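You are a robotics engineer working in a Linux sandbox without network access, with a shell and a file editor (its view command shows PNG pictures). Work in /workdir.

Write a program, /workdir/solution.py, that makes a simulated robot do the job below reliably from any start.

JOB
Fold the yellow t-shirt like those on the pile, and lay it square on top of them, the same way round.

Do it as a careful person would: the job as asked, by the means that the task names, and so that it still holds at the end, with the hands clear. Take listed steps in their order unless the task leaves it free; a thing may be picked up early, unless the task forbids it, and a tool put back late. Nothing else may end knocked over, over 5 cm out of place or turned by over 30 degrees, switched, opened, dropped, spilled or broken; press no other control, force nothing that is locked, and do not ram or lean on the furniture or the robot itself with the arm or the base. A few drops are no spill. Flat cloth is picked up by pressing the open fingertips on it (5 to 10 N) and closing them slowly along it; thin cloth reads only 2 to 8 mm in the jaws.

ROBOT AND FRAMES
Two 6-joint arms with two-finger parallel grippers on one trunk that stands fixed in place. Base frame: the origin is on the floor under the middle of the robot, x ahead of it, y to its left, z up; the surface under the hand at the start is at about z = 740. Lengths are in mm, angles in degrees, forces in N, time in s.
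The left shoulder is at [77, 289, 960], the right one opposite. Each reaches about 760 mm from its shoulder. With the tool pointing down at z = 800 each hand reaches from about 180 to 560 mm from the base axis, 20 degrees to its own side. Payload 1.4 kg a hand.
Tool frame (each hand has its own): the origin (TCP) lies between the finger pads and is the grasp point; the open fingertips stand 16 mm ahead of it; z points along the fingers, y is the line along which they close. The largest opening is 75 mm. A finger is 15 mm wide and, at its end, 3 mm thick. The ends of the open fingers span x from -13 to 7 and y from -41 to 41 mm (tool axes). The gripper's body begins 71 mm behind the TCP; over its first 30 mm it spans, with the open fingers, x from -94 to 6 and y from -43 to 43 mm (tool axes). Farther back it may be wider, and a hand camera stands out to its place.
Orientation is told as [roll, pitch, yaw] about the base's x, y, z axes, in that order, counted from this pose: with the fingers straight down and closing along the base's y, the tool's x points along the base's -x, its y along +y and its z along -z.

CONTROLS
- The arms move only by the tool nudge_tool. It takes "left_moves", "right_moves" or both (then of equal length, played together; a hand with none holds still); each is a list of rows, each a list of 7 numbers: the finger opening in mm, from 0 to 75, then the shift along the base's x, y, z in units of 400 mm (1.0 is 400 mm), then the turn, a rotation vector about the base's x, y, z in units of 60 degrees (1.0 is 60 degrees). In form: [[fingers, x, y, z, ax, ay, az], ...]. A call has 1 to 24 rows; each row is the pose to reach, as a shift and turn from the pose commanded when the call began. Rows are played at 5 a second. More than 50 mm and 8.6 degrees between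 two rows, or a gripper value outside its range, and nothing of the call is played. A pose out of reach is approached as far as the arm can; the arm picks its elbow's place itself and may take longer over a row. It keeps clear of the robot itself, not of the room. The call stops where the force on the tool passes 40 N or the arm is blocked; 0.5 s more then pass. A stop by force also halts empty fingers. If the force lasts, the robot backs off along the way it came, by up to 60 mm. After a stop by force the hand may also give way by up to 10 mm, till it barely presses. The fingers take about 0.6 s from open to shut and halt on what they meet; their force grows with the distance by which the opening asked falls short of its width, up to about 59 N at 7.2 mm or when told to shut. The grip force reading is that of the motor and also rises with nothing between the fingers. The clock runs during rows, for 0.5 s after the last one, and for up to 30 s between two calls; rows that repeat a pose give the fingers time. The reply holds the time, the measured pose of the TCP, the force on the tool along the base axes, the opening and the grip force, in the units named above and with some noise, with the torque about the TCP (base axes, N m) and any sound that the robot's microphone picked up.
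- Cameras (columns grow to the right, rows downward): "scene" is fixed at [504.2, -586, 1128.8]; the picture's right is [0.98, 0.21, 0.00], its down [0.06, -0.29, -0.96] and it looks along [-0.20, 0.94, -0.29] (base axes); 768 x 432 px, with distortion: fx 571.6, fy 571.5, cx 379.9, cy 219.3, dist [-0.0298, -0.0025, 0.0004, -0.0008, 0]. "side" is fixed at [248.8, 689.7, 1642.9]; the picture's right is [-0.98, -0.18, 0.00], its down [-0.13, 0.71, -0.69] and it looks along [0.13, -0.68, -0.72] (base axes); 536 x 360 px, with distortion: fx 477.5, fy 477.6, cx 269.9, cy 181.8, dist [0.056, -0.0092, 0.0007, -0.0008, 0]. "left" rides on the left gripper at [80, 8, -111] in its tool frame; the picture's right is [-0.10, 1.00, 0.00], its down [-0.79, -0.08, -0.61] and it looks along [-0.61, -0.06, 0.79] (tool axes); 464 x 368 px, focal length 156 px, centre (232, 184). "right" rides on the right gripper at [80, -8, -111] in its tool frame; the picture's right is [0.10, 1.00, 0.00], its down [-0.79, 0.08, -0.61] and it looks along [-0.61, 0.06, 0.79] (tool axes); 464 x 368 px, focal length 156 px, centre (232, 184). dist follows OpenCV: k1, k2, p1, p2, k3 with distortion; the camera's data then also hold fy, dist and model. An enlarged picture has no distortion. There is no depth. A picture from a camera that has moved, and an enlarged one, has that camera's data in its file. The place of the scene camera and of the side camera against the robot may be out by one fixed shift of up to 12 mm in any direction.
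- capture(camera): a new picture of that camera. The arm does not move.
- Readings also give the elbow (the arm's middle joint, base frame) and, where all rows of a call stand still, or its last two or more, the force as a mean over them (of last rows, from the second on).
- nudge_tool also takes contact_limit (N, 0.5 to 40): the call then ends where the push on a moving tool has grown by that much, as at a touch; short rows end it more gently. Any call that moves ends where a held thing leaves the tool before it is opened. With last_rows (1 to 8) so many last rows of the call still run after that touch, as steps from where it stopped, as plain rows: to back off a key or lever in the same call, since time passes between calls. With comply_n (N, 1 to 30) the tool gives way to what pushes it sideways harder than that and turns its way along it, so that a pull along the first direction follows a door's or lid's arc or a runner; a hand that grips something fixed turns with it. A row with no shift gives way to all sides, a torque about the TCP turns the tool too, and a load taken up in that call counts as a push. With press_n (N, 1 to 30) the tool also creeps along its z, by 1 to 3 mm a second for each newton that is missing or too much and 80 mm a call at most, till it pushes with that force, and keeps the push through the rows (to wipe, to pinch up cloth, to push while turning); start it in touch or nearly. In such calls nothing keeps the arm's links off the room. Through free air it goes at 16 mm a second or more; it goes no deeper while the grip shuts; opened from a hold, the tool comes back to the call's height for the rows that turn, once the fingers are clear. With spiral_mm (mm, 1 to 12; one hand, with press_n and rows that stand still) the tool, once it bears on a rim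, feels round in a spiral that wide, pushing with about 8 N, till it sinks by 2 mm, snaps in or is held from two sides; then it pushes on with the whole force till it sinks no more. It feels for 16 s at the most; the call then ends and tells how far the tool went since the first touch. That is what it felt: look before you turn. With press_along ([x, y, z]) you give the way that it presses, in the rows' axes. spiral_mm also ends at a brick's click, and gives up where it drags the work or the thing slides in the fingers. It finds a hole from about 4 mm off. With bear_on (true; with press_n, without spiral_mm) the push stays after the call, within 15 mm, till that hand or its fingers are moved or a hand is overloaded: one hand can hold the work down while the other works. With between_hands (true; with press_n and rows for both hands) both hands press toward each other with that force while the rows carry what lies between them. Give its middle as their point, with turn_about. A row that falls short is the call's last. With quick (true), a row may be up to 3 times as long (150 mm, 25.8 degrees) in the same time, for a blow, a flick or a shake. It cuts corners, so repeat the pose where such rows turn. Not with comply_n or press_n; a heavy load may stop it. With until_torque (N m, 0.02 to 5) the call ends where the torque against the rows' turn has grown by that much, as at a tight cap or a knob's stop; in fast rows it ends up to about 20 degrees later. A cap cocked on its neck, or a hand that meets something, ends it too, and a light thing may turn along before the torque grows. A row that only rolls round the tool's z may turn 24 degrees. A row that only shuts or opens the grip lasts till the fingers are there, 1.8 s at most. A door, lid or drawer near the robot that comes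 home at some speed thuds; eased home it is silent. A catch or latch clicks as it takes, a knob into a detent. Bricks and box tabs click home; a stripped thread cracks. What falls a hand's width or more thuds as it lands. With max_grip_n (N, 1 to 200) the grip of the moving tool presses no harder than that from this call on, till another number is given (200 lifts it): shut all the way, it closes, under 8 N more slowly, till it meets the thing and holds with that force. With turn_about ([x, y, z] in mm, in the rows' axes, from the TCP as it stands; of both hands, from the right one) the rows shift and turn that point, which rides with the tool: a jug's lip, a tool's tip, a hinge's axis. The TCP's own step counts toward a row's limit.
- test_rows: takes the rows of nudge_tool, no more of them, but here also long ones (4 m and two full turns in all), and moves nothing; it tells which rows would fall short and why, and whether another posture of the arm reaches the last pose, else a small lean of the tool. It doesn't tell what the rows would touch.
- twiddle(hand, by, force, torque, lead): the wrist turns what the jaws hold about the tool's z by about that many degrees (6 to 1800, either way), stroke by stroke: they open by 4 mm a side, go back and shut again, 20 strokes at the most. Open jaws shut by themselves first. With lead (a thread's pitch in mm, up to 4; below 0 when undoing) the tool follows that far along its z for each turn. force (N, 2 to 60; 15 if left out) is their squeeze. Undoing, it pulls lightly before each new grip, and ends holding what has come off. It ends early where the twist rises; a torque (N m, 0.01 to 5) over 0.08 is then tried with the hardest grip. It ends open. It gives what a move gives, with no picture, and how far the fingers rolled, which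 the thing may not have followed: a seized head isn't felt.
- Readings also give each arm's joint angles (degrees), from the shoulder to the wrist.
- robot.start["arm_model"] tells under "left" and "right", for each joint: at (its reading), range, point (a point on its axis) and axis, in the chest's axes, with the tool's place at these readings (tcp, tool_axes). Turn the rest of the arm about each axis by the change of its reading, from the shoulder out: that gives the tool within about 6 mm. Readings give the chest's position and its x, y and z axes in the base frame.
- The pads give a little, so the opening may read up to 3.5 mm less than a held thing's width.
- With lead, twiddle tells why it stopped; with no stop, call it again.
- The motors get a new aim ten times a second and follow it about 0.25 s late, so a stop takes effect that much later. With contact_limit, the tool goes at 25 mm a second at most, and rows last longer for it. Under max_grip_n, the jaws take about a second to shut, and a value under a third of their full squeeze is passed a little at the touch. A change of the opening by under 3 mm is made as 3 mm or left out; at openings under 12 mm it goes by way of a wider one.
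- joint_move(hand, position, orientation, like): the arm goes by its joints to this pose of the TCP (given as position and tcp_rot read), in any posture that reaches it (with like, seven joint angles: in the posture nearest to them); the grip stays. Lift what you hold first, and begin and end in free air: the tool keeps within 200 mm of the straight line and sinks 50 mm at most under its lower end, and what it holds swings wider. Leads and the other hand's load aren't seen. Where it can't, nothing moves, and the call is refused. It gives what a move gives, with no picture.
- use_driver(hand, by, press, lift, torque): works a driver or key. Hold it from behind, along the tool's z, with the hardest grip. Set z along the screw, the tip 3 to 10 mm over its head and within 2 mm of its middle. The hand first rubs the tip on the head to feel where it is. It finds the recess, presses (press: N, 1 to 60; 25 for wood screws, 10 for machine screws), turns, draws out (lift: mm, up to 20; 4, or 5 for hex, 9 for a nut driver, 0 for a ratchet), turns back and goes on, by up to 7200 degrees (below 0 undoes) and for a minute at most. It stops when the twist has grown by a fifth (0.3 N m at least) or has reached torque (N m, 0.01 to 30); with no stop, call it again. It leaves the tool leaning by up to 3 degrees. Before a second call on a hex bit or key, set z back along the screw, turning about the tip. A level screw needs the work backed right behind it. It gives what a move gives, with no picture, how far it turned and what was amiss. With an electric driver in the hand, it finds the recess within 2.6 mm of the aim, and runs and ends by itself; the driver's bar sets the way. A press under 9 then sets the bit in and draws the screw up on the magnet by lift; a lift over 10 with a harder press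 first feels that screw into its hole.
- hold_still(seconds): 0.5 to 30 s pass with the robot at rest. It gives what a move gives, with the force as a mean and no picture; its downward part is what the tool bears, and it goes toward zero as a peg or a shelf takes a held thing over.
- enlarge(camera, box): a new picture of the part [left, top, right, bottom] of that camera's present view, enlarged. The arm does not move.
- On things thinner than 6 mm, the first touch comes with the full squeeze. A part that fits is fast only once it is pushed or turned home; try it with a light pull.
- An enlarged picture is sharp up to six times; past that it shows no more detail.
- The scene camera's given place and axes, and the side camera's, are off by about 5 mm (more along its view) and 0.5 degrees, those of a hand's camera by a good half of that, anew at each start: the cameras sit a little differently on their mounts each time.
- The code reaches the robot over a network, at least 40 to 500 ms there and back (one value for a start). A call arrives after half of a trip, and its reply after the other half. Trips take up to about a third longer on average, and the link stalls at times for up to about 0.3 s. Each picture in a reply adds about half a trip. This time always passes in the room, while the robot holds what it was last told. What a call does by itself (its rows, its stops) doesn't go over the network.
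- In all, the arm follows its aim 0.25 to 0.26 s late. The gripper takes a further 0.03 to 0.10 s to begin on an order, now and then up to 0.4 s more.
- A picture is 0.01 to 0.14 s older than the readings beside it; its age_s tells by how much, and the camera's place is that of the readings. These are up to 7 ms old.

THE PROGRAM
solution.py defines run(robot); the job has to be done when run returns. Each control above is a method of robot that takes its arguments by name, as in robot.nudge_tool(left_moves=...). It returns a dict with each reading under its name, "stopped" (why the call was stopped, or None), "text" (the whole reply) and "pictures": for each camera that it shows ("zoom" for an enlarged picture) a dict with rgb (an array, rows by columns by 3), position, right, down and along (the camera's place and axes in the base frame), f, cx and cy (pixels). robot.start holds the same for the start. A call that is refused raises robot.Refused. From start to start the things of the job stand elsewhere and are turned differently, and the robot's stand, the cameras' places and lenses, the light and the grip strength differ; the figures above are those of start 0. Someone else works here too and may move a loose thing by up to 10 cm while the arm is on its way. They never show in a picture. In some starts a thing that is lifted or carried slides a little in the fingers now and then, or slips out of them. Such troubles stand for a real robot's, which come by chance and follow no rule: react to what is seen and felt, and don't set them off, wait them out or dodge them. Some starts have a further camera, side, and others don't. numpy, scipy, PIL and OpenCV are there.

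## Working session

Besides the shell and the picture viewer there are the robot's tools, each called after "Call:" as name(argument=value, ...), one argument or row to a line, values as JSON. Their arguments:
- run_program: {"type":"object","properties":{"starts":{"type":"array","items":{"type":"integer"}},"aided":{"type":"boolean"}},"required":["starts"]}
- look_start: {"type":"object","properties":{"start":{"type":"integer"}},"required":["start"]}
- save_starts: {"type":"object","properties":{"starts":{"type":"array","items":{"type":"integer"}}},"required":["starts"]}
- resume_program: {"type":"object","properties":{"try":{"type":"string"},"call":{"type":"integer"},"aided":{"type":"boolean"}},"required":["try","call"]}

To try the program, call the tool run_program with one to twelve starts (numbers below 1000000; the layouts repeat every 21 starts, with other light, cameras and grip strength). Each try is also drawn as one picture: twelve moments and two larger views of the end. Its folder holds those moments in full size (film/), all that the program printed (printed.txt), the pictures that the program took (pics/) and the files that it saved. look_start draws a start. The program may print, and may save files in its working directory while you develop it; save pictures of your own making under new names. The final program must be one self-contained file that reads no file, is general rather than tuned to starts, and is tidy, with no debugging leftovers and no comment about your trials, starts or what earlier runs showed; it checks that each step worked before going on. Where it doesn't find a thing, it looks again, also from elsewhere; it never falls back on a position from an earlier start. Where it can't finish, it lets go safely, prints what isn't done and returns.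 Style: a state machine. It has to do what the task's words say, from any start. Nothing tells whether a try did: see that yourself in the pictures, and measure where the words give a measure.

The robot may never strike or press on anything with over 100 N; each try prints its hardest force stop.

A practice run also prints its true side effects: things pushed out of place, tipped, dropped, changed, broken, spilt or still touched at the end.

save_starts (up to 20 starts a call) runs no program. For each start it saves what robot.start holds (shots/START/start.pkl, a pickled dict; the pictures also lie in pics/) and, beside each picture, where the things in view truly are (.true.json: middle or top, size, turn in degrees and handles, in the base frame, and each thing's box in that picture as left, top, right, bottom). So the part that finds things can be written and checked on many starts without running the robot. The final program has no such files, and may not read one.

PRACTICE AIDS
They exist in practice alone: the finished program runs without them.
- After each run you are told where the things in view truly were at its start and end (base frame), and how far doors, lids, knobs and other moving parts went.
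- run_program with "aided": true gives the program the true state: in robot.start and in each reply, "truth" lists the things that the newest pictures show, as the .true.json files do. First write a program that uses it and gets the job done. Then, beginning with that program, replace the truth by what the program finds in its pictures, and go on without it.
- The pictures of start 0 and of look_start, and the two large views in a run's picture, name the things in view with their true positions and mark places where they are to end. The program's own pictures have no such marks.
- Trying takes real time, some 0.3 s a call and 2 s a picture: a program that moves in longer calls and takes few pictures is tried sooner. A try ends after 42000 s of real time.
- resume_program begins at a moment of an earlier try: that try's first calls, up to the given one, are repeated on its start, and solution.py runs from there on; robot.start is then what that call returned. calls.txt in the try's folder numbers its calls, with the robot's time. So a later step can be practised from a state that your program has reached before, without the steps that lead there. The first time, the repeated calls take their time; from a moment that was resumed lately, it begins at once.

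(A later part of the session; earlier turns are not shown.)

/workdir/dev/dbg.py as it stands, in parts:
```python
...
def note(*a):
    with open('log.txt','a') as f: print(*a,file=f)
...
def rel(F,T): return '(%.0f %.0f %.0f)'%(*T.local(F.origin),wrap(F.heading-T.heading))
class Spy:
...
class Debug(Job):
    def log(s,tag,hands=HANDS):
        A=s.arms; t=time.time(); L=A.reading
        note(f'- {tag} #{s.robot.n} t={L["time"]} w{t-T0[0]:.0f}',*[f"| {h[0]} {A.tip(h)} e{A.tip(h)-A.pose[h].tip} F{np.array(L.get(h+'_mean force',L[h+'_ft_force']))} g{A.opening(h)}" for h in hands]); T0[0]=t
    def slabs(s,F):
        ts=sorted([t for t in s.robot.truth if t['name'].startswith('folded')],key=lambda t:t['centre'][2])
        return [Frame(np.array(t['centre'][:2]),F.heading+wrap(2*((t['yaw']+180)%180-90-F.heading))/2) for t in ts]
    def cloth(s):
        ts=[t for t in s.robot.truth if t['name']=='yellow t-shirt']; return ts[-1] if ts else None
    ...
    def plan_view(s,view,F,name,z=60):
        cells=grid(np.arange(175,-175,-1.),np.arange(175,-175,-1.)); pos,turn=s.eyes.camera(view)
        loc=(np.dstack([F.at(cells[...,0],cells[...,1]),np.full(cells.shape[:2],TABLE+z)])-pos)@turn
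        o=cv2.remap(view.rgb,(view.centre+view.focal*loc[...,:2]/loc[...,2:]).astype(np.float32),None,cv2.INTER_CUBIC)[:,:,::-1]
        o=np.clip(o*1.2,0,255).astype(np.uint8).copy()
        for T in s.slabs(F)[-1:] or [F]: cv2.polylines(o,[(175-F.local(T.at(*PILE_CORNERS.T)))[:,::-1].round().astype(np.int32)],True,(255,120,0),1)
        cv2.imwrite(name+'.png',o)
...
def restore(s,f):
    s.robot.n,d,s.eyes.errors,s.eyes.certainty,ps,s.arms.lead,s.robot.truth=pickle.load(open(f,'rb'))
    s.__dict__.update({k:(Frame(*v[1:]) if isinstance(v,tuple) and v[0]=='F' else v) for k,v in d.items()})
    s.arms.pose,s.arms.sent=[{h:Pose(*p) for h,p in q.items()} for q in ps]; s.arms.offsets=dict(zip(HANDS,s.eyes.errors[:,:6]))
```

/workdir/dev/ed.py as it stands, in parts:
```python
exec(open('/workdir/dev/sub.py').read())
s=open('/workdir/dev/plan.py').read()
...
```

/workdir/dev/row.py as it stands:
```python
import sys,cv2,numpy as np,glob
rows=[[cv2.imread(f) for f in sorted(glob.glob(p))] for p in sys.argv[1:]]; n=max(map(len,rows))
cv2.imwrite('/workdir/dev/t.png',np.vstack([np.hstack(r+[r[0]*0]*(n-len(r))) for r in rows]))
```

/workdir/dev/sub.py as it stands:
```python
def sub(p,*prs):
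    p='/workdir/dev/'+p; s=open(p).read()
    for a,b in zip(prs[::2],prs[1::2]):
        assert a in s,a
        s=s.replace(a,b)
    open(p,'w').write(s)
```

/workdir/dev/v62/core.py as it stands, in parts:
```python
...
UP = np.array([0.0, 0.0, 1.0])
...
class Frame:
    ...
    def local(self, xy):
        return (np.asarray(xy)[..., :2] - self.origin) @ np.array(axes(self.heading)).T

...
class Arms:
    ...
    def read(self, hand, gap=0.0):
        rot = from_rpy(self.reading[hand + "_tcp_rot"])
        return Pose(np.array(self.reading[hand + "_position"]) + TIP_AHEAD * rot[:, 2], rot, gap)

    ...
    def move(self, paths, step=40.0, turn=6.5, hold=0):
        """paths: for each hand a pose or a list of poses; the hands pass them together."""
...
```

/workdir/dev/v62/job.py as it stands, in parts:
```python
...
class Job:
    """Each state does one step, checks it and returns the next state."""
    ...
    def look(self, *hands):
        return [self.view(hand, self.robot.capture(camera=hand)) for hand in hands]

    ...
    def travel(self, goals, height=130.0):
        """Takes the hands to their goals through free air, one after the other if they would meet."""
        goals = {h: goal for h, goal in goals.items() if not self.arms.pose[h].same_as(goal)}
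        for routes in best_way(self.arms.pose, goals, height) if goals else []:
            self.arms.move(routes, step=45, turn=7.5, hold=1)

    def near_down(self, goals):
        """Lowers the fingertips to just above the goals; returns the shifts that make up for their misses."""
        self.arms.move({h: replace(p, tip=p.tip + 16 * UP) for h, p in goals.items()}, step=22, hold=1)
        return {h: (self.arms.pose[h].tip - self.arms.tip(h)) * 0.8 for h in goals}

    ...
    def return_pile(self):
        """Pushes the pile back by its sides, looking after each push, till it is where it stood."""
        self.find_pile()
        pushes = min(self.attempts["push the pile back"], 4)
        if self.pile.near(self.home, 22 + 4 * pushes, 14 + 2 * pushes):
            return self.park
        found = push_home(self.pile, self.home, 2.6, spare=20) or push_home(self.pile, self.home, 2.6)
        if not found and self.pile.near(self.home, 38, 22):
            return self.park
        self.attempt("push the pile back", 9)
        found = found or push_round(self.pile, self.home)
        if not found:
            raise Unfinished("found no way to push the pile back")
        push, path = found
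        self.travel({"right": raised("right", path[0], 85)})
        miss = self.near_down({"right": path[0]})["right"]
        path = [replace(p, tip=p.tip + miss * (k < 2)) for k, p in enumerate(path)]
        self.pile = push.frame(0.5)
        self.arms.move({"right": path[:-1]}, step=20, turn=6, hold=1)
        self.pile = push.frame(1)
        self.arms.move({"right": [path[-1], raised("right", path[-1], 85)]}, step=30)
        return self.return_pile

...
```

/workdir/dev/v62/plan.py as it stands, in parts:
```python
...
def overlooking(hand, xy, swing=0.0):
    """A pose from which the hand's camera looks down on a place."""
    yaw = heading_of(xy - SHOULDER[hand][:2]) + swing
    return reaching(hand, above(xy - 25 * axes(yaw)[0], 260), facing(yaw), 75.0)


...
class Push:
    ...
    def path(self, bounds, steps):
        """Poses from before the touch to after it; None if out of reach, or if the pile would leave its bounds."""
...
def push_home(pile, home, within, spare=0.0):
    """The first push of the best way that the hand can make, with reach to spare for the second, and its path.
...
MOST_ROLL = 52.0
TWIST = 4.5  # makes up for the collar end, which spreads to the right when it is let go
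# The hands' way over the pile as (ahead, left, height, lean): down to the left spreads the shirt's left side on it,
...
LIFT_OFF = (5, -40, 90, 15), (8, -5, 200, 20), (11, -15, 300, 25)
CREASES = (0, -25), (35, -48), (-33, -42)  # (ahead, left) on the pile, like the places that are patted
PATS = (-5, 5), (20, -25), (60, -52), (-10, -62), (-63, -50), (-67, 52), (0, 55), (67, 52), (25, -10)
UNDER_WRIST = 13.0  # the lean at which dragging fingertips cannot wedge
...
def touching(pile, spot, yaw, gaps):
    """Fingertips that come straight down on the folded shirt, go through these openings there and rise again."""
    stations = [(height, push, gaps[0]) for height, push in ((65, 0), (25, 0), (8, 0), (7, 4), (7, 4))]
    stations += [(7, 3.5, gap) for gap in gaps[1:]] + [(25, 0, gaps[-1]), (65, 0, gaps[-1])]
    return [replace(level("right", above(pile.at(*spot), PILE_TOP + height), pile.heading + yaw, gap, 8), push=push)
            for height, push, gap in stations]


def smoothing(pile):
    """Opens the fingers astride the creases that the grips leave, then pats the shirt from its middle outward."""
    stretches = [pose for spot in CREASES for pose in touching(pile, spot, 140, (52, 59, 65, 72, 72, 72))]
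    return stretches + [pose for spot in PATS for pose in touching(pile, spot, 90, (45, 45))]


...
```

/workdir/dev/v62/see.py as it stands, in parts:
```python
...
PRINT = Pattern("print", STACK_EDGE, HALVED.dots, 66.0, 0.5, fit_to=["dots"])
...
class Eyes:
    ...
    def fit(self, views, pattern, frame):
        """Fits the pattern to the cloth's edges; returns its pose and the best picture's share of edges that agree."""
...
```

```bash
cd /workdir && cp dev/v62/solution.py solution.py; d=$(ls -d runs/* | tail -1); cat $d/log.txt $d/printed.txt; cat dev/p45.txt dev/p62.txt | grep -E "halved|q \[ *-?[0-9]+\. +[0-9]+\. +[456][0-9]\." | cut -c1-160
```

```text
push push_home 270/160/64 0.0s
q 59.0 53.0 69.0 82.0 93.0 104.0 113.0 121.0 129.0 136.0 134.0
- air20 0:6 #71 t=219.7 w1694 | r [248.   2. 758.] e[-4. -4. -5.] F[ 4.  6. -2.] g74.8
- air30 0:6 #75 t=229.4 w10 | r [250.   2. 758.] e[-3. -4. -5.] F[ 3.  6. -2.] g74.8
- air45 0:6 #79 t=238.9 w11 | r [250.   2. 760.] e[-3. -4. -3.] F[ 4.  5. -3.] g74.8
- airparts 0:1 #83 t=246.4 w8 | r [344. 132. 772.] e[-2. -0.  1.] F[-1. -0.  2.] g74.8
- airparts 1:2 #84 t=247.7 w2 | r [328.  96. 765.] e[-0. -0.  1.] F[ 4.  6. -1.] g74.8
- airparts 2:3 #85 t=249.1 w1 | r [300.  75. 757.] e[-4. -3. -6.] F[ 6. 10. -1.] g74.8
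- airparts 3:4 #86 t=250.4 w1 | r [279.  51. 759.] e[-4. -5. -4.] F[ 5.  6. -2.] g74.8
- airparts 4:6 #87 t=252.1 w2 | r [251.   2. 760.] e[-1. -4. -3.] F[ 4.  6. -3.] g74.8
- real 0:1 #91 t=260.9 w10 | r [ 544. -109.  759.] e[ 2. -3. -2.] F[-3. -2.  1.] g74.8
- real 1:2 #92 t=262.3 w3 | r [ 511. -126.  755.] e[ 4. -1.  2.] F[-12.  -5.   0.] g74.8
- real 2:3 #93 t=263.6 w15 | r [ 479. -128.  748.] e[ 3.  3. -3.] F[11.  4. -1.] g74.8
- real 3:4 #94 t=265.0 w12 | r [ 447. -135.  746.] e[-0.  1. -5.] F[ 8.  4. -1.] g74.8
- real 4:6 #95 t=266.8 w19 | r [ 391. -158.  748.] e[-2.  2. -3.] F[ 5.  2. -2.] g74.8
52504 halved [483. 164.] -50 pile [ 433. -192.] -64 off L [-0.   0.1  0.1  3.5  1.1 -0.6] R [ 0.1 -0.2 -0.1 -0.8 -1.1 -1.1]
   push dir 270 chord 159 turn  79 tip [460. -48. 747.] read z 750 q [33. 64. 57. 56.  1.  8.] lean 4 | moved 163 of 159, turned 76
52505 halved [488. 161.] -48 pile [ 441. -201.] -64 off L [-0.1 -0.2 -0.1 -1.   0.8  0.9] R [ 0.2 -0.   0.1  3.6 -0.8  3. ]
52506 halved [494. 160.] -52 pile [ 435. -198.] -62 off L [-0.   0.1 -0.   0.8 -1.   2.3] R [ 0.1 -0.1 -0.1 -2.8 -0.3  1.8]
   push dir 270 chord 160 turn  72 tip [ 501. -112.  747.] read z 750 q [24. 66. 52. 58.  0.  6.] lean 4 | moved 162 of 160, turned 74
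52507 halved [491. 161.] -51 pile [ 441. -199.] -63 off L [-0.1  0.1 -0.  -1.5 -0.3  0.8] R [-0.1  0.  -0.  -1.8  1.3  0.1]
   push dir 315 chord 118 turn  35 tip [461. -77. 747.] read z 750 q [32. 58. 67. 51.  3. 40.] lean 4 | moved 125 of 118, turned 30
52508 halved [506. 169.] -46 pile [ 437. -203.] -63 off L [-0.2  0.  -0.1  0.8 -0.5 -4.8] R [-0.2 -0.1 -0.  -3.3  0.4 -1.9]
52509 halved [489. 163.] -52 pile [ 433. -197.] -66 off L [-0.2 -0.1 -0.   2.3  1.2  0.4] R [-0.3  0.1  0.1 -1.1  1.2  0.8]
   push dir 270 chord  87 turn  38 tip [ 484. -116.  747.] read z 750 q [25. 60. 64. 53.  2. 27.] lean 4 | moved 92 of 87, turned 36
52511 halved [493. 167.] -49 pile [ 428. -198.] -62 off L [0.1 0.2 0.1 1.  0.  0. ] R [-0.2  0.1  0.   2.5  0.2 -2.4]
52512 halved [491. 166.] -50 pile [ 436. -198.] -63 off L [-0.   0.  -0.1 -1.8  0.8 -0.1] R [-0.3 -0.1  0.1 -0.3  2.  -0.1]
52513 halved [483. 163.] -51 pile [ 439. -208.] -67 off L [-0.3 -0.2 -0.1  0.1  1.  -4.4] R [-0.2  0.2  0.2 -0.   1.5 -2. ]
   push dir 315 chord  70 turn  -8 tip [470. -93. 747.] read z 751 q [29. 58. 67. 52.  2. 38.] lean 4 | moved 75 of 70, turned -9
52519 halved [486. 160.] -52 pile [ 443. -200.] -65 off L [-0.1 -0.  -0.1  0.9 -2.8 -1.3] R [-0.1  0.2 -0.  -1.9 -0.2 -1.8]
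   push dir 315 chord 210 turn  48 tip [471. -82. 747.] read z 750 q [30. 60. 64. 53.  2. 38.] lean 4 | moved 206 of 210, turned 46
63011 halved [490. 164.] -51 pile [ 433. -193.] -65 off L [-0.   0.  -0.   1.   0.3 -0.5] R [-0.2 -0.1  0.   2.2  0.1 -3. ]
63016 halved [488. 162.] -51 pile [ 432. -198.] -68 off L [-0.1  0.  -0.   2.2 -1.2 -1.5] R [-0.1  0.   0.  -0.6  1.1  1.7]
73500 halved [490. 163.] -51 pile [ 432. -194.] -63 off L [ 0.   0.1 -0.1  0.2 -2.   2.7] R [-0.2  0.1 -0.1 -2.   3.5 -0.1]
73501 halved [485. 157.] -52 pile [ 434. -201.] -62 off L [-0.4 -0.2  0.   2.6  1.6 -3.3] R [-0.   0.1  0.  -0.8  0.4  4.5]
73502 halved [486. 171.] -49 pile [ 433. -196.] -63 off L [ 0.1  0.1  0.  -0.4  0.2 -0.6] R [ 0.1  0.   0.2  1.6 -0.   0.3]
   push dir 270 chord 150 turn  72 tip [ 497. -124.  751.] read z 755 q [22. 63. 57. 56.  1.  9.] lean 4 | moved 165 of 150, turned 70
73503 halved [489. 164.] -49 pile [ 432. -198.] -62 off L [-0.1 -0.1 -0.1 -1.   1.7 -2.9] R [-0.2 -0.   0.1  1.9  1.8 -3.2]
   push dir 180 chord  20 turn   8 tip [ 521. -298.  751.] read z 754 q [ -3.  57.  69.  52.  -3. -58.] lean 4 | moved 6 of 20, turned 1
   push dir 270 chord 142 turn  71 tip [ 504. -121.  751.] read z 756 q [22. 65. 52. 58.  0.  7.] lean 4 | moved 149 of 142, turned 67
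73508 halved [488. 162.] -50 pile [ 437. -195.] -64 off L [-0.2  0.  -0.1  0.4 -0.3 -4.4] R [-0.2  0.1 -0.  -3.6  0.7 -1.6]
73510 halved [486. 167.] -51 pile [ 436. -200.] -63 off L [-0.1 -0.2 -0.1 -0.4 -2.3 -1.7] R [ 0.   0.1  0.  -0.1  0.9  2.5]
73511 halved [489. 160.] -52 pile [ 429. -204.] -64 off L [ 0.1  0.1  0.1  0.9  0.3 -0. ] R [-0.3 -0.1  0.   2.5  0.2 -2.6]
73514 halved [488. 168.] -51 pile [ 434. -199.] -63 off L [-0.  -0.  -0.1 -0.9 -1.3  0.4] R [-0.   0.1  0.1  1.6  1.2 -0.7]
73515 halved [492. 166.] -50 pile [ 436. -200.] -64 off L [-0.1 -0.2 -0.1 -3.   0.5  0.3] R [ 0.   0.1 -0.  -1.3  0.3 -0. ]
73517 halved [493. 172.] -49 pile [ 445. -201.] -64 off L [-0.1 -0.   0.   2.4 -1.   1.9] R [-0.2 -0.1 -0.  -1.1  0.9 -0.1]
   push dir 315 chord 126 turn  39 tip [ 486. -126.  751.] read z 754 q [25. 58. 67. 52.  3. 45.] lean 4 | moved 127 of 126, turned 42
73518 halved [489. 167.] -49 pile [ 440. -198.] -65 off L [ 0.  -0.  -0.   0.8 -0.7  1.4] R [-0.   0.   0.1  1.   0.8  1.6]
   push dir 315 chord 120 turn  40 tip [466. -92. 751.] read z 755 q [30. 57. 68. 51.  3. 40.] lean 4 | moved 124 of 120, turned 39
73520 halved [492. 172.] -51 pile [ 437. -202.] -65 off L [-0.  -0.1 -0.  -3.  -2.3 -0.2] R [ 0.2  0.  -0.1  0.7 -1.5  1.5]
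   push dir 315 chord 150 turn  48 tip [469. -94. 751.] read z 754 q [29. 57. 68. 52.  3. 39.] lean 4 | moved 150 of 150, turned 48
```

```bash
cd /workdir && cat > dev/e28.py <<'E'
class Try(Debug):
    def locate(s,*a): return Job.locate(s,*a)
def trial(robot,step=20,dz=0,upto=4):
    J=Try(Spy(robot)); restore(J,'/workdir/runs/063_start84006/st/67.pkl'); A=J.arms
    push,ps=push_home(J.pile,J.home,2.6,spare=20) or push_home(J.pile,J.home,2.6)
    ps=[replace(p,tip=p.tip+dz*UP) for p in ps]
    miss=J.near_down({'right':ps[0]})['right']; note('miss',miss)
    ps=[replace(p,tip=p.tip+miss*(k<2)) for k,p in enumerate(ps)]
    play=A.play
    def spy(rows): note(*[np.r_[r['right'].tip] for r in rows]); play(rows)
    A.play=spy
    try: A.move({'right':ps[:upto]},step=step,turn=6); J.log('done',['right'])
    except Halted as e: J.log('halted',['right'])
E
echo "def run(robot): trial(robot,upto=6)" > dev/go.py
dev/mk.sh dev/core.py dev/see.py dev/plan.py dev/job.py dev/dbg.py dev/e28.py dev/go.py
```

```text
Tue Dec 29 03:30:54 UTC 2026
```

Call:
resume_program(
  try="063_start84006",
  call=67,
  aided=true,
)

```text
start 84006: the program ran to its end; ended at 213 s after 2 calls; force stops 0; side effects: tee pile was pushed out of place; tee pile is still touched; picture: runs/067_start84006/film.png
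truly, at the start (base frame, mm): yellow t-shirt middle [480.0, 128.0, 742.0], its own corners (two of the hem, then the upper outer ends) [[249.0, 295.0, 742.0], [248.0, -38.0, 742.0], [594.0, -125.0, 743.0], [595.0, 380.0, 743.0]], the middle of its top edge [683.0, 127.0, 742.0], 100% lying open; folded yellow t-shirt middle [318.0, -354.0, 771.0], turned -73.0 degrees; folded yellow t-shirt middle [316.0, -347.0, 750.0], turned -75.0 degrees
truly, at the end (base frame, mm): yellow t-shirt middle [353.0, -257.0, 795.0], its own corners (two of the hem, then the upper outer ends) [[381.0, -315.0, 783.0], [406.0, -323.0, 786.0], [411.0, -241.0, 790.0], [327.0, -308.0, 783.0]], the middle of its top edge [461.0, -318.0, 783.0], 28% lying open; folded yellow t-shirt middle [363.0, -258.0, 750.0], turned -124.0 degrees; folded yellow t-shirt middle [366.0, -264.0, 771.0], turned -123.0 degrees
```

```bash
cd /workdir && cp dev/v62/solution.py solution.py; d=$(ls -d runs/* | tail -1); cat $d/log.txt $d/printed.txt
```

```text
push push_home 270/160/64 0.0s
miss [5. 1. 5.]
[ 551. -109.  771.] [ 529. -127.  755.] [ 509. -137.  765.] [ 490. -134.  749.] [ 479. -130.  758.] [ 464. -133.  757.] [ 449. -137.  756.] [ 434. -142.  756.] [ 420. -147.  755.] [ 406. -155.  754.] [ 393. -162.  754.]
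- done #69 t=213.0 w33 | r [ 391. -158.  748.] e[-2.  2. -3.] F[ 7.  2. -2.] g74.8
```

```bash
cd /workdir && export OMP_NUM_THREADS=1 OPENBLAS_NUM_THREADS=1; (python3 dev/rp3.py 062 > dev/q62.txt &) ; python3 dev/rp3.py 063 > dev/q63.txt; while pgrep -f rp3.py >/dev/null; do sleep 3; done; cat dev/q62.txt dev/q63.txt; python3 - <<'E'
import cv2,glob,numpy as np
t=[cv2.imread(f)[30:320,40:310] for f in sorted(glob.glob('/workdir/runs/06[23]_*/laid.png'))]
n=[f.split('start')[1][:5] for f in sorted(glob.glob('/workdir/runs/06[23]_*/laid.png'))]
for a,b in zip(t,n): cv2.putText(a,b,(4,14),0,0.5,(0,0,255))
cv2.imwrite('/workdir/dev/t.png',np.vstack([np.hstack(t[i:i+7]) for i in range(0,21,7)]))
E
```

```text
73500 halved (101 -1 1) pile (1 -12 7) stack (4 -1 0) print (13 3 0)
73501 halved (103 -8 -0) pile (8 -13 8) stack (2 -2 1) print (12 7 1)
73502 halved (93 1 3) pile (3 -12 7) stack (4 -7 5) print (7 9 7)
73503 halved (100 -0 3) pile (5 -13 8) stack (7 -3 1) print (5 8 3)
73508 halved (100 -3 2) pile (4 -8 6) stack (4 -1 3) print (1 10 4)
73510 halved (95 -1 1) pile (8 -10 7) stack (-4 -5 1) print (-0 5 2)
73511 halved (103 -3 0) pile (9 -19 6) stack (5 -1 2) print (11 10 1)
73514 halved (96 0 1) pile (6 -12 7) stack (9 -3 -2) print (18 1 -4)
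73515 halved (100 3 2) pile (8 -10 6) stack (8 -2 1) print (7 14 4)
73517 halved (96 7 3) pile (11 -2 6) stack (9 -3 -0) print (23 -2 -1)
73518 halved (98 2 3) pile (7 -6 5) stack (7 -6 0) print (10 2 -2)
73520 halved (96 7 1) pile (11 -10 5) stack (2 -1 -1) print (4 8 0)
84004 halved (101 4 1) pile (2 -13 4) stack (4 -2 -0) print (7 1 -2)
84005 halved (98 -2 2) pile (13 -5 4) stack (-5 -9 4) print (-2 10 6)
84006 halved (103 -0 0) pile (6 -12 7) stack (5 -4 1) print (13 5 1)
84007 halved (97 -1 1) pile (7 -10 8) stack (10 -2 -1) print (15 6 -2)
84009 halved (97 5 2) pile (-0 -11 4) stack (1 -4 2) print (9 16 1)
84012 halved (104 -4 -1) pile (7 -7 8) stack (8 0 -1) print (11 6 -5)
84013 halved (98 2 2) pile (15 -10 1) stack (6 -3 -2) print (7 5 -2)
84016 halved (106 -2 1) pile (9 -12 3) stack (1 -6 -1) print (6 12 -1)
84019 halved (101 -4 1) pile (11 -10 5) stack (-1 -6 -0) print (-3 8 2)
```

View /workdir/dev/t.png

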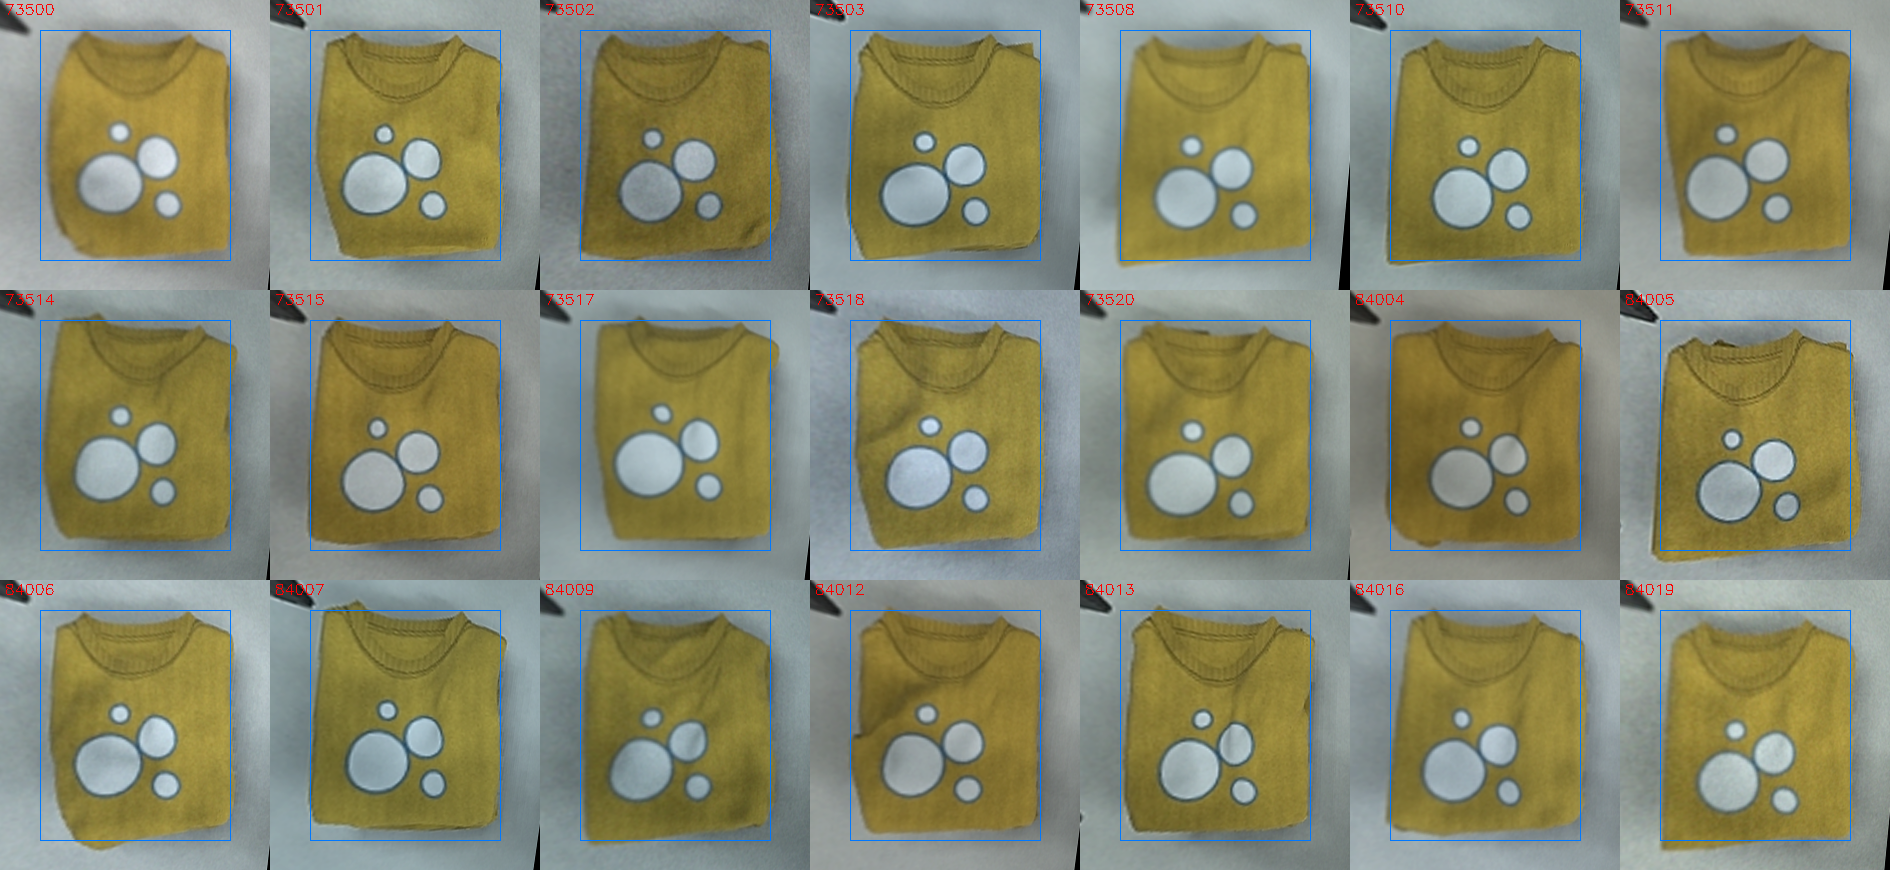

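```bash
cd /workdir && cat > dev/e27.py <<'E'
class Try(Debug):
    def locate(s,*a): return Job.locate(s,*a)
    def snap(s,name):
        p=s.pile; s.travel({'right':overlooking('right',p.origin)}); v=s.look('right'); t=s.cloth(); T=s.slabs(p)[-1]
        R,a=s.eyes.fit(v,PRINT,p); s.plan_view(v[0],p,name)
        note(name,'pile err',rel(p,T),'print',rel(R,T),'%.2f'%a,'own',T.local(np.array(t['own_corners'])).ravel(),'neck',T.local(t['neck']),'c',T.local(t['centre']),t['centre'][2],'top',t['top_z'],'open',t['lies_open'])
    def do(s,path): s.travel({'right':path[0]}); s.arms.move({'right':path},step=25,hold=1)
    def stretch(s,*spots,gaps=(52,59,65,72,72,72)): s.do([q for *spot,yaw in spots for q in touching(s.pile,spot,yaw,gaps)])
    def pats(s,spots=PATS): s.do([q for spot in spots for q in touching(s.pile,spot,90,(45,45))])
RIGHT=[(*c,140) for c in CREASES]
def begin(robot,name,call):
    J=Try(Spy(robot)); restore(J,f'/workdir/runs/{name}/st/{call}.pkl'); return J
E
cat > dev/go.py <<'E'
def run(robot):
    J=begin(robot,'063_start84012',54)
    J.stretch(*RIGHT,(15,45,90)); J.snap('a')
    J.stretch((0,68,90)); J.snap('b')
    J.stretch((0,68,90)); J.snap('c')
    J.pats(); J.snap('d')
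E
dev/mk.sh dev/core.py dev/see.py dev/plan.py dev/job.py dev/dbg.py dev/e27.py dev/go.py
```

```text
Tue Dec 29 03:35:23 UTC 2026
```

Call:
resume_program(
  try="063_start84012",
  call=54,
  aided=true,
)

```text
start 84012: the program ran to its end; ended at 206 s after 21 calls; force stops 0; side effects: tee pile was pushed out of place; picture: runs/068_start84012/film.png
truly, at the start (base frame, mm): yellow t-shirt middle [485.0, 157.0, 742.0], its own corners (two of the hem, then the upper outer ends) [[276.0, 351.0, 742.0], [235.0, 20.0, 742.0], [568.0, -107.0, 743.0], [630.0, 393.0, 743.0]], the middle of its top edge [686.0, 132.0, 742.0], 100% lying open; folded yellow t-shirt middle [452.0, -314.0, 771.0], turned -116.0 degrees; folded yellow t-shirt middle [451.0, -305.0, 750.0], turned -118.0 degrees
truly, at the end (base frame, mm): yellow t-shirt middle [436.0, -193.0, 794.0], its own corners (two of the hem, then the upper outer ends) [[455.0, -273.0, 783.0], [454.0, -303.0, 783.0], [486.0, -194.0, 797.0], [401.0, -218.0, 783.0]], the middle of its top edge [492.0, -293.0, 788.0], 27% lying open; folded yellow t-shirt middle [433.0, -200.0, 771.0], turned -151.0 degrees; folded yellow t-shirt middle [432.0, -196.0, 750.0], turned -154.0 degrees
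```

```bash
cd /workdir && cp dev/v62/solution.py solution.py; d=$(ls -d runs/* | tail -1); cat $d/log.txt $d/printed.txt; python3 dev/row.py "runs/065_start84012/?.png" "$d/?.png"
```

```text
a pile err (1 6 -1) print (13 11 -4) 1.00 own [ 75. -15. 101. -33.  20.  49.   0. -37.] neck [110.   2.] c [-4.  5.] 795.0 top 819.0 open 0.26
b pile err (1 6 -1) print (15 14 -3) 1.00 own [ 75. -15. 100. -32.  20.  50.   0. -37.] neck [109.   5.] c [-5.  6.] 794.0 top 819.0 open 0.27
c pile err (1 6 -1) print (14 16 -3) 1.00 own [ 75. -15. 100. -32.  20.  50.   0. -37.] neck [109.   6.] c [-5.  6.] 794.0 top 819.0 open 0.27
d pile err (1 6 -1) print (12 15 -4) 1.00 own [ 75. -16. 100. -32.  20.  49.   0. -37.] neck [110.   7.] c [-5.  6.] 794.0 top 817.0 open 0.27
```

View /workdir/dev/t.png

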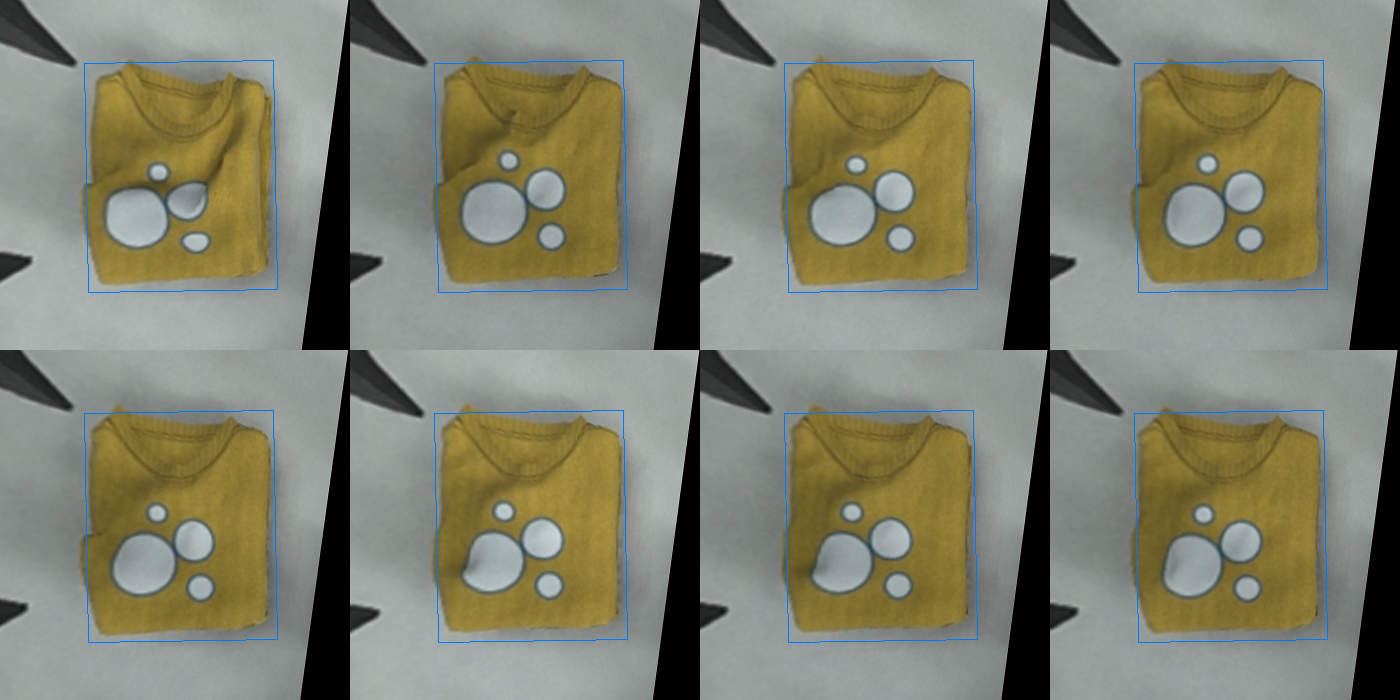

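```bash
cd /workdir && python3 - <<'E'
exec(open('/workdir/dev/sub.py').read())
sub('plan.py','TWIST = 4.5 ','TWIST = 3.5 ',
'''CREASES = (0, -25), (35, -48), (-33, -42)  # (ahead, left) on the pile, like the places that are patted
''','''# Places on the pile as (ahead, left); with each crease goes the yaw that sets the fingers astride it.
CREASES = ((0, -25), 140), ((35, -48), 140), ((-33, -42), 140), ((15, 45), 90)
''',
'''astride the creases that the grips leave, then''','''astride the creases that folding leaves, then''',
'''[pose for spot in CREASES for pose in touching(pile, spot, 140, (52, 59, 65, 72, 72, 72))]''','''[pose for spot, yaw in CREASES for pose in touching(pile, spot, yaw, (52, 59, 65, 72, 72, 72))]''')
sub('job.py','self.arms.move({"right": path[:-1]}, step=20, turn=6, hold=1)','self.arms.move({"right": path[:-1]}, step=14, turn=6, hold=1)')
E
dev/mk.sh dev/core.py dev/see.py dev/plan.py dev/job.py; diff dev/v62/solution.py solution.py; mkdir -p dev/v69 && cp dev/core.py dev/see.py dev/plan.py dev/job.py solution.py dev/v69/; head -30 dev/fake.py; python3 -c "print([ (n,n%21) for n in (94500,)])"
```

```text
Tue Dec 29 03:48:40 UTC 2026
673c673
< TWIST = 4.5  # makes up for the collar end, which spreads to the right when it is let go
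---
> TWIST = 3.5  # makes up for the collar end, which spreads to the right when it is let go
679c679,680
< CREASES = (0, -25), (35, -48), (-33, -42)  # (ahead, left) on the pile, like the places that are patted
---
> # Places on the pile as (ahead, left); with each crease goes the yaw that sets the fingers astride it.
> CREASES = ((0, -25), 140), ((35, -48), 140), ((-33, -42), 140), ((15, 45), 90)
752,753c753,754
<     """Opens the fingers astride the creases that the grips leave, then pats the shirt from its middle outward."""
<     stretches = [pose for spot in CREASES for pose in touching(pile, spot, 140, (52, 59, 65, 72, 72, 72))]
---
>     """Opens the fingers astride the creases that folding leaves, then pats the shirt from its middle outward."""
>     stretches = [pose for spot, yaw in CREASES for pose in touching(pile, spot, yaw, (52, 59, 65, 72, 72, 72))]
1089c1090
<         self.arms.move({"right": path[:-1]}, step=20, turn=6, hold=1)
---
>         self.arms.move({"right": path[:-1]}, step=14, turn=6, hold=1)
"""dry run of the job: kinematic fake robot with perfect vision"""
import sys,pickle,json,glob,os,numpy as np
for f in ('core','see','plan','job'): exec(open(f'/workdir/dev/{f}.py').read())
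src=open('/workdir/dev/cal.py').read(); exec(src[src.index('def things'):src.index('CAM=')])
H=HANDS; SEEN=set(); Rot=Rotation
class Fake:
    class Refused(Exception): pass
    def __init__(s,i):
        s.start=pickle.load(open(f'/workdir/shots/{i}/start.pkl','rb')); s.i=i; s.st=dict(s.start); s.worst=np.full(4,999.)
        s.p={h:np.array(s.st[h+'_position']) for h in H}; s.R={h:from_rpy(s.st[h+'_tcp_rot']) for h in H}
    def nudge_tool(s,left_moves=None,right_moves=None,**kw):
        M={h:m for h,m in (('left',left_moves),('right',right_moves)) if m}
        p0=dict(s.p); R0=dict(s.R); worst=np.full(4,999.)
        for k in range(len(next(iter(M.values())))):
            for h,m in M.items():
                r=m[k]; p=p0[h]+400*np.array(r[1:4]); R=Rot.from_rotvec(60*np.array(r[4:]),degrees=True).as_matrix()@R0[h]
                assert np.linalg.norm(p-s.p[h])<=50 and np.degrees(Rot.from_matrix(R@s.R[h].T).magnitude())<=8.6 and 0<=r[0]<=75
                s.p[h]=p; s.R[h]=R; s.st[h+'_finger_gap']=max(r[0],4)
            T={h:s.p[h]+16*s.R[h][:,2] for h in H}; B={h:body_balls(h,T[h],s.R[h]) for h in H}
            worst=np.minimum(worst,[joint_room(h,T[h],s.R[h]) for h in H]+[min(crossbar_gap(B[h]) for h in B),arms_gap(B['left'],B['right'])])
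            s.st['time']+=.2
        s.st['time']+=.75; s.worst=np.minimum(s.worst,worst)
        if min(worst[:2])<-5 or worst[2]<19 or worst[3]<22:
            import traceback; k=' '.join(f.name+':'+str(f.lineno) for f in traceback.extract_stack()[2:-3][:3])
            if k not in SEEN: SEEN.add(k); print('\n!!!',s.i,worst.round(),*[s.p[h].round() for h in H],k)
        for h in s.p:
            s.st[h+'_position']=list(s.p[h]); s.st[h+'_tcp_rot']=list(np.round(Rot.from_matrix(s.R[h]@np.diag([-1,1,-1.])).as_euler('xyz',degrees=True),1))
        return dict(s.st,stopped=None,text='')
class Blind(Job):
    def look(s,*h): return [None]
[(94500, 0)]
```

Call:
run_program(
  starts=[94500,94502,94505,94506,94508,94509,94511,94512,94514,94516,94518,94519],
  aided=false,
)

```text
start 94500: the program ran to its end; ended at 238 s after 87 calls; force stops 0; side effects: none; picture: runs/069_start94500/film.png
truly, at the start (base frame, mm): yellow t-shirt middle [469.0, 71.0, 742.0], its own corners (two of the hem, then the upper outer ends) [[229.0, 225.0, 742.0], [247.0, -107.0, 742.0], [597.0, -175.0, 743.0], [570.0, 329.0, 743.0]], the middle of its top edge [672.0, 82.0, 742.0], 100% lying open; folded yellow t-shirt middle [460.0, -405.0, 771.0], turned -65.0 degrees; folded yellow t-shirt middle [457.0, -405.0, 750.0], turned -67.0 degrees
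truly, at the end (base frame, mm): yellow t-shirt middle [435.0, -412.0, 795.0], its own corners (two of the hem, then the upper outer ends) [[490.0, -456.0, 783.0], [522.0, -405.0, 783.0], [452.0, -358.0, 798.0], [463.0, -446.0, 783.0]], the middle of its top edge [554.0, -371.0, 786.0], 27% lying open; folded yellow t-shirt middle [447.0, -408.0, 771.0], turned -73.0 degrees; folded yellow t-shirt middle [446.0, -402.0, 750.0], turned -75.0 degrees

start 94502: the program ran to its end; ended at 257 s after 88 calls; force stops 0; side effects: none; picture: runs/069_start94502/film.png
truly, at the start (base frame, mm): yellow t-shirt middle [509.0, 69.0, 742.0], its own corners (two of the hem, then the upper outer ends) [[323.0, 285.0, 742.0], [245.0, -38.0, 742.0], [562.0, -203.0, 743.0], [679.0, 288.0, 743.0]], the middle of its top edge [706.0, 22.0, 742.0], 100% lying open; folded yellow t-shirt middle [335.0, -360.0, 771.0], turned -66.0 degrees; folded yellow t-shirt middle [332.0, -359.0, 750.0], turned -68.0 degrees
truly, at the end (base frame, mm): yellow t-shirt middle [319.0, -359.0, 793.0], its own corners (two of the hem, then the upper outer ends) [[391.0, -343.0, 783.0], [439.0, -354.0, 783.0], [335.0, -315.0, 795.0], [311.0, -404.0, 782.0]], the middle of its top edge [423.0, -306.0, 785.0], 28% lying open; folded yellow t-shirt middle [328.0, -354.0, 771.0], turned -69.0 degrees; folded yellow t-shirt middle [328.0, -351.0, 750.0], turned -73.0 degrees

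start 94505: the program ran to its end; ended at 282 s after 86 calls; force stops 0; side effects: none; picture: runs/069_start94505/film.png
truly, at the start (base frame, mm): yellow t-shirt middle [492.0, 46.0, 742.0], its own corners (two of the hem, then the upper outer ends) [[278.0, 235.0, 742.0], [245.0, -96.0, 742.0], [581.0, -216.0, 743.0], [631.0, 286.0, 743.0]], the middle of its top edge [694.0, 26.0, 742.0], 100% lying open; folded yellow t-shirt middle [551.0, -382.0, 771.0], turned -108.0 degrees; folded yellow t-shirt middle [550.0, -377.0, 750.0], turned -110.0 degrees
truly, at the end (base frame, mm): yellow t-shirt middle [546.0, -358.0, 792.0], its own corners (two of the hem, then the upper outer ends) [[618.0, -397.0, 783.0], [646.0, -428.0, 783.0], [588.0, -328.0, 791.0], [533.0, -417.0, 783.0]], the middle of its top edge [660.0, -365.0, 786.0], 28% lying open; folded yellow t-shirt middle [561.0, -364.0, 771.0], turned -100.0 degrees; folded yellow t-shirt middle [560.0, -366.0, 750.0], turned -103.0 degrees

start 94506: the program ran to its end; ended at 229 s after 80 calls; force stops 0; side effects: none; picture: runs/069_start94506/film.png
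truly, at the start (base frame, mm): yellow t-shirt middle [480.0, 128.0, 742.0], its own corners (two of the hem, then the upper outer ends) [[249.0, 295.0, 742.0], [248.0, -38.0, 742.0], [594.0, -125.0, 743.0], [595.0, 380.0, 743.0]], the middle of its top edge [683.0, 127.0, 742.0], 100% lying open; folded yellow t-shirt middle [318.0, -354.0, 771.0], turned -73.0 degrees; folded yellow t-shirt middle [316.0, -347.0, 750.0], turned -75.0 degrees
truly, at the end (base frame, mm): yellow t-shirt middle [316.0, -349.0, 793.0], its own corners (two of the hem, then the upper outer ends) [[403.0, -357.0, 783.0], [392.0, -373.0, 787.0], [349.0, -304.0, 792.0], [336.0, -393.0, 782.0]], the middle of its top edge [428.0, -342.0, 784.0], 27% lying open; folded yellow t-shirt middle [313.0, -346.0, 771.0], turned -87.0 degrees; folded yellow t-shirt middle [314.0, -343.0, 750.0], turned -90.0 degrees

start 94508: the program ran to its end; ended at 247 s after 87 calls; force stops 0; side effects: none; picture: runs/069_start94508/film.png
truly, at the start (base frame, mm): yellow t-shirt middle [501.0, 146.0, 742.0], its own corners (two of the hem, then the upper outer ends) [[250.0, 281.0, 742.0], [293.0, -49.0, 742.0], [647.0, -90.0, 743.0], [582.0, 410.0, 743.0]], the middle of its top edge [702.0, 172.0, 742.0], 100% lying open; folded yellow t-shirt middle [453.0, -330.0, 771.0], turned -89.0 degrees; folded yellow t-shirt middle [451.0, -327.0, 750.0], turned -91.0 degrees
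truly, at the end (base frame, mm): yellow t-shirt middle [420.0, -324.0, 792.0], its own corners (two of the hem, then the upper outer ends) [[482.0, -340.0, 783.0], [509.0, -377.0, 785.0], [469.0, -292.0, 791.0], [402.0, -367.0, 782.0]], the middle of its top edge [540.0, -316.0, 783.0], 29% lying open; folded yellow t-shirt middle [436.0, -325.0, 771.0], turned -90.0 degrees; folded yellow t-shirt middle [437.0, -327.0, 750.0], turned -94.0 degrees

start 94509: the program ran to its end; ended at 234 s after 87 calls; force stops 0; side effects: none; picture: runs/069_start94509/film.png
truly, at the start (base frame, mm): yellow t-shirt middle [472.0, 26.0, 742.0], its own corners (two of the hem, then the upper outer ends) [[209.0, 136.0, 742.0], [284.0, -188.0, 742.0], [641.0, -194.0, 743.0], [527.0, 298.0, 743.0]], the middle of its top edge [670.0, 72.0, 742.0], 100% lying open; folded yellow t-shirt middle [426.0, -308.0, 771.0], turned -86.0 degrees; folded yellow t-shirt middle [427.0, -303.0, 750.0], turned -89.0 degrees
truly, at the end (base frame, mm): yellow t-shirt middle [425.0, -324.0, 792.0], its own corners (two of the hem, then the upper outer ends) [[502.0, -359.0, 783.0], [514.0, -391.0, 783.0], [454.0, -300.0, 791.0], [431.0, -381.0, 783.0]], the middle of its top edge [537.0, -346.0, 784.0], 28% lying open; folded yellow t-shirt middle [426.0, -318.0, 771.0], turned -102.0 degrees; folded yellow t-shirt middle [426.0, -319.0, 750.0], turned -104.0 degrees

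start 94511: the program ran to its end; ended at 252 s after 85 calls; force stops 0; side effects: none; picture: runs/069_start94511/film.png
truly, at the start (base frame, mm): yellow t-shirt middle [507.0, 160.0, 742.0], its own corners (two of the hem, then the upper outer ends) [[230.0, 227.0, 742.0], [355.0, -81.0, 742.0], [708.0, -31.0, 742.0], [518.0, 437.0, 742.0]], the middle of its top edge [695.0, 236.0, 742.0], 100% lying open; folded yellow t-shirt middle [539.0, -257.0, 771.0], turned -78.0 degrees; folded yellow t-shirt middle [538.0, -248.0, 750.0], turned -81.0 degrees
truly, at the end (base frame, mm): yellow t-shirt middle [548.0, -227.0, 793.0], its own corners (two of the hem, then the upper outer ends) [[637.0, -214.0, 783.0], [635.0, -253.0, 783.0], [567.0, -182.0, 791.0], [561.0, -268.0, 783.0]], the middle of its top edge [656.0, -204.0, 785.0], 27% lying open; folded yellow t-shirt middle [548.0, -231.0, 771.0], turned -78.0 degrees; folded yellow t-shirt middle [549.0, -224.0, 750.0], turned -82.0 degrees

start 94512: the program ran to its end; ended at 259 s after 91 calls; force stops 1, the hardest at 40 N; side effects: tee pile was pushed out of place; picture: runs/069_start94512/film.png
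truly, at the start (base frame, mm): yellow t-shirt middle [485.0, 157.0, 742.0], its own corners (two of the hem, then the upper outer ends) [[276.0, 351.0, 742.0], [235.0, 20.0, 742.0], [568.0, -107.0, 743.0], [630.0, 393.0, 743.0]], the middle of its top edge [686.0, 132.0, 742.0], 100% lying open; folded yellow t-shirt middle [452.0, -314.0, 771.0], turned -116.0 degrees; folded yellow t-shirt middle [451.0, -305.0, 750.0], turned -118.0 degrees
truly, at the end (base frame, mm): yellow t-shirt middle [451.0, -321.0, 793.0], its own corners (two of the hem, then the upper outer ends) [[554.0, -330.0, 783.0], [517.0, -421.0, 783.0], [482.0, -318.0, 793.0], [493.0, -362.0, 783.0]], the middle of its top edge [547.0, -352.0, 786.0], 28% lying open; folded yellow t-shirt middle [445.0, -325.0, 771.0], turned -100.0 degrees; folded yellow t-shirt middle [432.0, -248.0, 750.0], turned -136.0 degrees

start 94514: the program ran to its end; ended at 248 s after 79 calls; force stops 0; side effects: none; picture: runs/069_start94514/film.png
truly, at the start (base frame, mm): yellow t-shirt middle [496.0, -11.0, 742.0], its own corners (two of the hem, then the upper outer ends) [[268.0, 160.0, 742.0], [261.0, -173.0, 742.0], [606.0, -266.0, 743.0], [614.0, 239.0, 743.0]], the middle of its top edge [699.0, -15.0, 742.0], 100% lying open; folded yellow t-shirt middle [449.0, -402.0, 771.0], turned -81.0 degrees; folded yellow t-shirt middle [449.0, -394.0, 750.0], turned -84.0 degrees
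truly, at the end (base frame, mm): yellow t-shirt middle [430.0, -392.0, 794.0], its own corners (two of the hem, then the upper outer ends) [[527.0, -418.0, 783.0], [541.0, -424.0, 786.0], [456.0, -350.0, 796.0], [458.0, -436.0, 783.0]], the middle of its top edge [536.0, -383.0, 791.0], 25% lying open; folded yellow t-shirt middle [433.0, -390.0, 771.0], turned -87.0 degrees; folded yellow t-shirt middle [434.0, -386.0, 750.0], turned -89.0 degrees

start 94516: the program ran to its end; ended at 231 s after 71 calls; force stops 0; side effects: none; picture: runs/069_start94516/film.png
truly, at the start (base frame, mm): yellow t-shirt middle [471.0, 116.0, 742.0], its own corners (two of the hem, then the upper outer ends) [[214.0, 239.0, 742.0], [272.0, -88.0, 742.0], [628.0, -112.0, 743.0], [540.0, 384.0, 743.0]], the middle of its top edge [671.0, 151.0, 742.0], 100% lying open; folded yellow t-shirt middle [344.0, -319.0, 771.0], turned -120.0 degrees; folded yellow t-shirt middle [342.0, -310.0, 750.0], turned -122.0 degrees
truly, at the end (base frame, mm): yellow t-shirt middle [331.0, -305.0, 793.0], its own corners (two of the hem, then the upper outer ends) [[356.0, -376.0, 783.0], [395.0, -413.0, 784.0], [379.0, -293.0, 792.0], [313.0, -350.0, 783.0]], the middle of its top edge [429.0, -362.0, 785.0], 28% lying open; folded yellow t-shirt middle [340.0, -314.0, 771.0], turned -126.0 degrees; folded yellow t-shirt middle [339.0, -307.0, 750.0], turned -129.0 degrees

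start 94518: the program ran to its end; ended at 245 s after 80 calls; force stops 0; side effects: none; picture: runs/069_start94518/film.png
truly, at the start (base frame, mm): yellow t-shirt middle [484.0, -5.0, 742.0], its own corners (two of the hem, then the upper outer ends) [[257.0, 168.0, 742.0], [248.0, -165.0, 742.0], [592.0, -261.0, 743.0], [606.0, 244.0, 743.0]], the middle of its top edge [687.0, -11.0, 742.0], 100% lying open; folded yellow t-shirt middle [407.0, -454.0, 771.0], turned -83.0 degrees; folded yellow t-shirt middle [407.0, -446.0, 750.0], turned -85.0 degrees
truly, at the end (base frame, mm): yellow t-shirt middle [402.0, -439.0, 792.0], its own corners (two of the hem, then the upper outer ends) [[489.0, -433.0, 783.0], [509.0, -463.0, 783.0], [431.0, -393.0, 791.0], [417.0, -495.0, 783.0]], the middle of its top edge [518.0, -429.0, 783.0], 28% lying open; folded yellow t-shirt middle [409.0, -441.0, 771.0], turned -86.0 degrees; folded yellow t-shirt middle [411.0, -436.0, 750.0], turned -90.0 degrees

start 94519: the program ran to its end; ended at 259 s after 87 calls; force stops 0; side effects: none; picture: runs/069_start94519/film.png
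truly, at the start (base frame, mm): yellow t-shirt middle [463.0, 18.0, 742.0], its own corners (two of the hem, then the upper outer ends) [[201.0, 131.0, 742.0], [273.0, -194.0, 742.0], [630.0, -203.0, 743.0], [520.0, 289.0, 743.0]], the middle of its top edge [661.0, 62.0, 742.0], 100% lying open; folded yellow t-shirt middle [474.0, -481.0, 771.0], turned -77.0 degrees; folded yellow t-shirt middle [473.0, -472.0, 750.0], turned -79.0 degrees
truly, at the end (base frame, mm): yellow t-shirt middle [477.0, -459.0, 792.0], its own corners (two of the hem, then the upper outer ends) [[567.0, -456.0, 783.0], [584.0, -488.0, 783.0], [506.0, -419.0, 791.0], [499.0, -513.0, 783.0]], the middle of its top edge [587.0, -439.0, 785.0], 28% lying open; folded yellow t-shirt middle [474.0, -460.0, 771.0], turned -83.0 degrees; folded yellow t-shirt middle [474.0, -455.0, 750.0], turned -84.0 degrees
```

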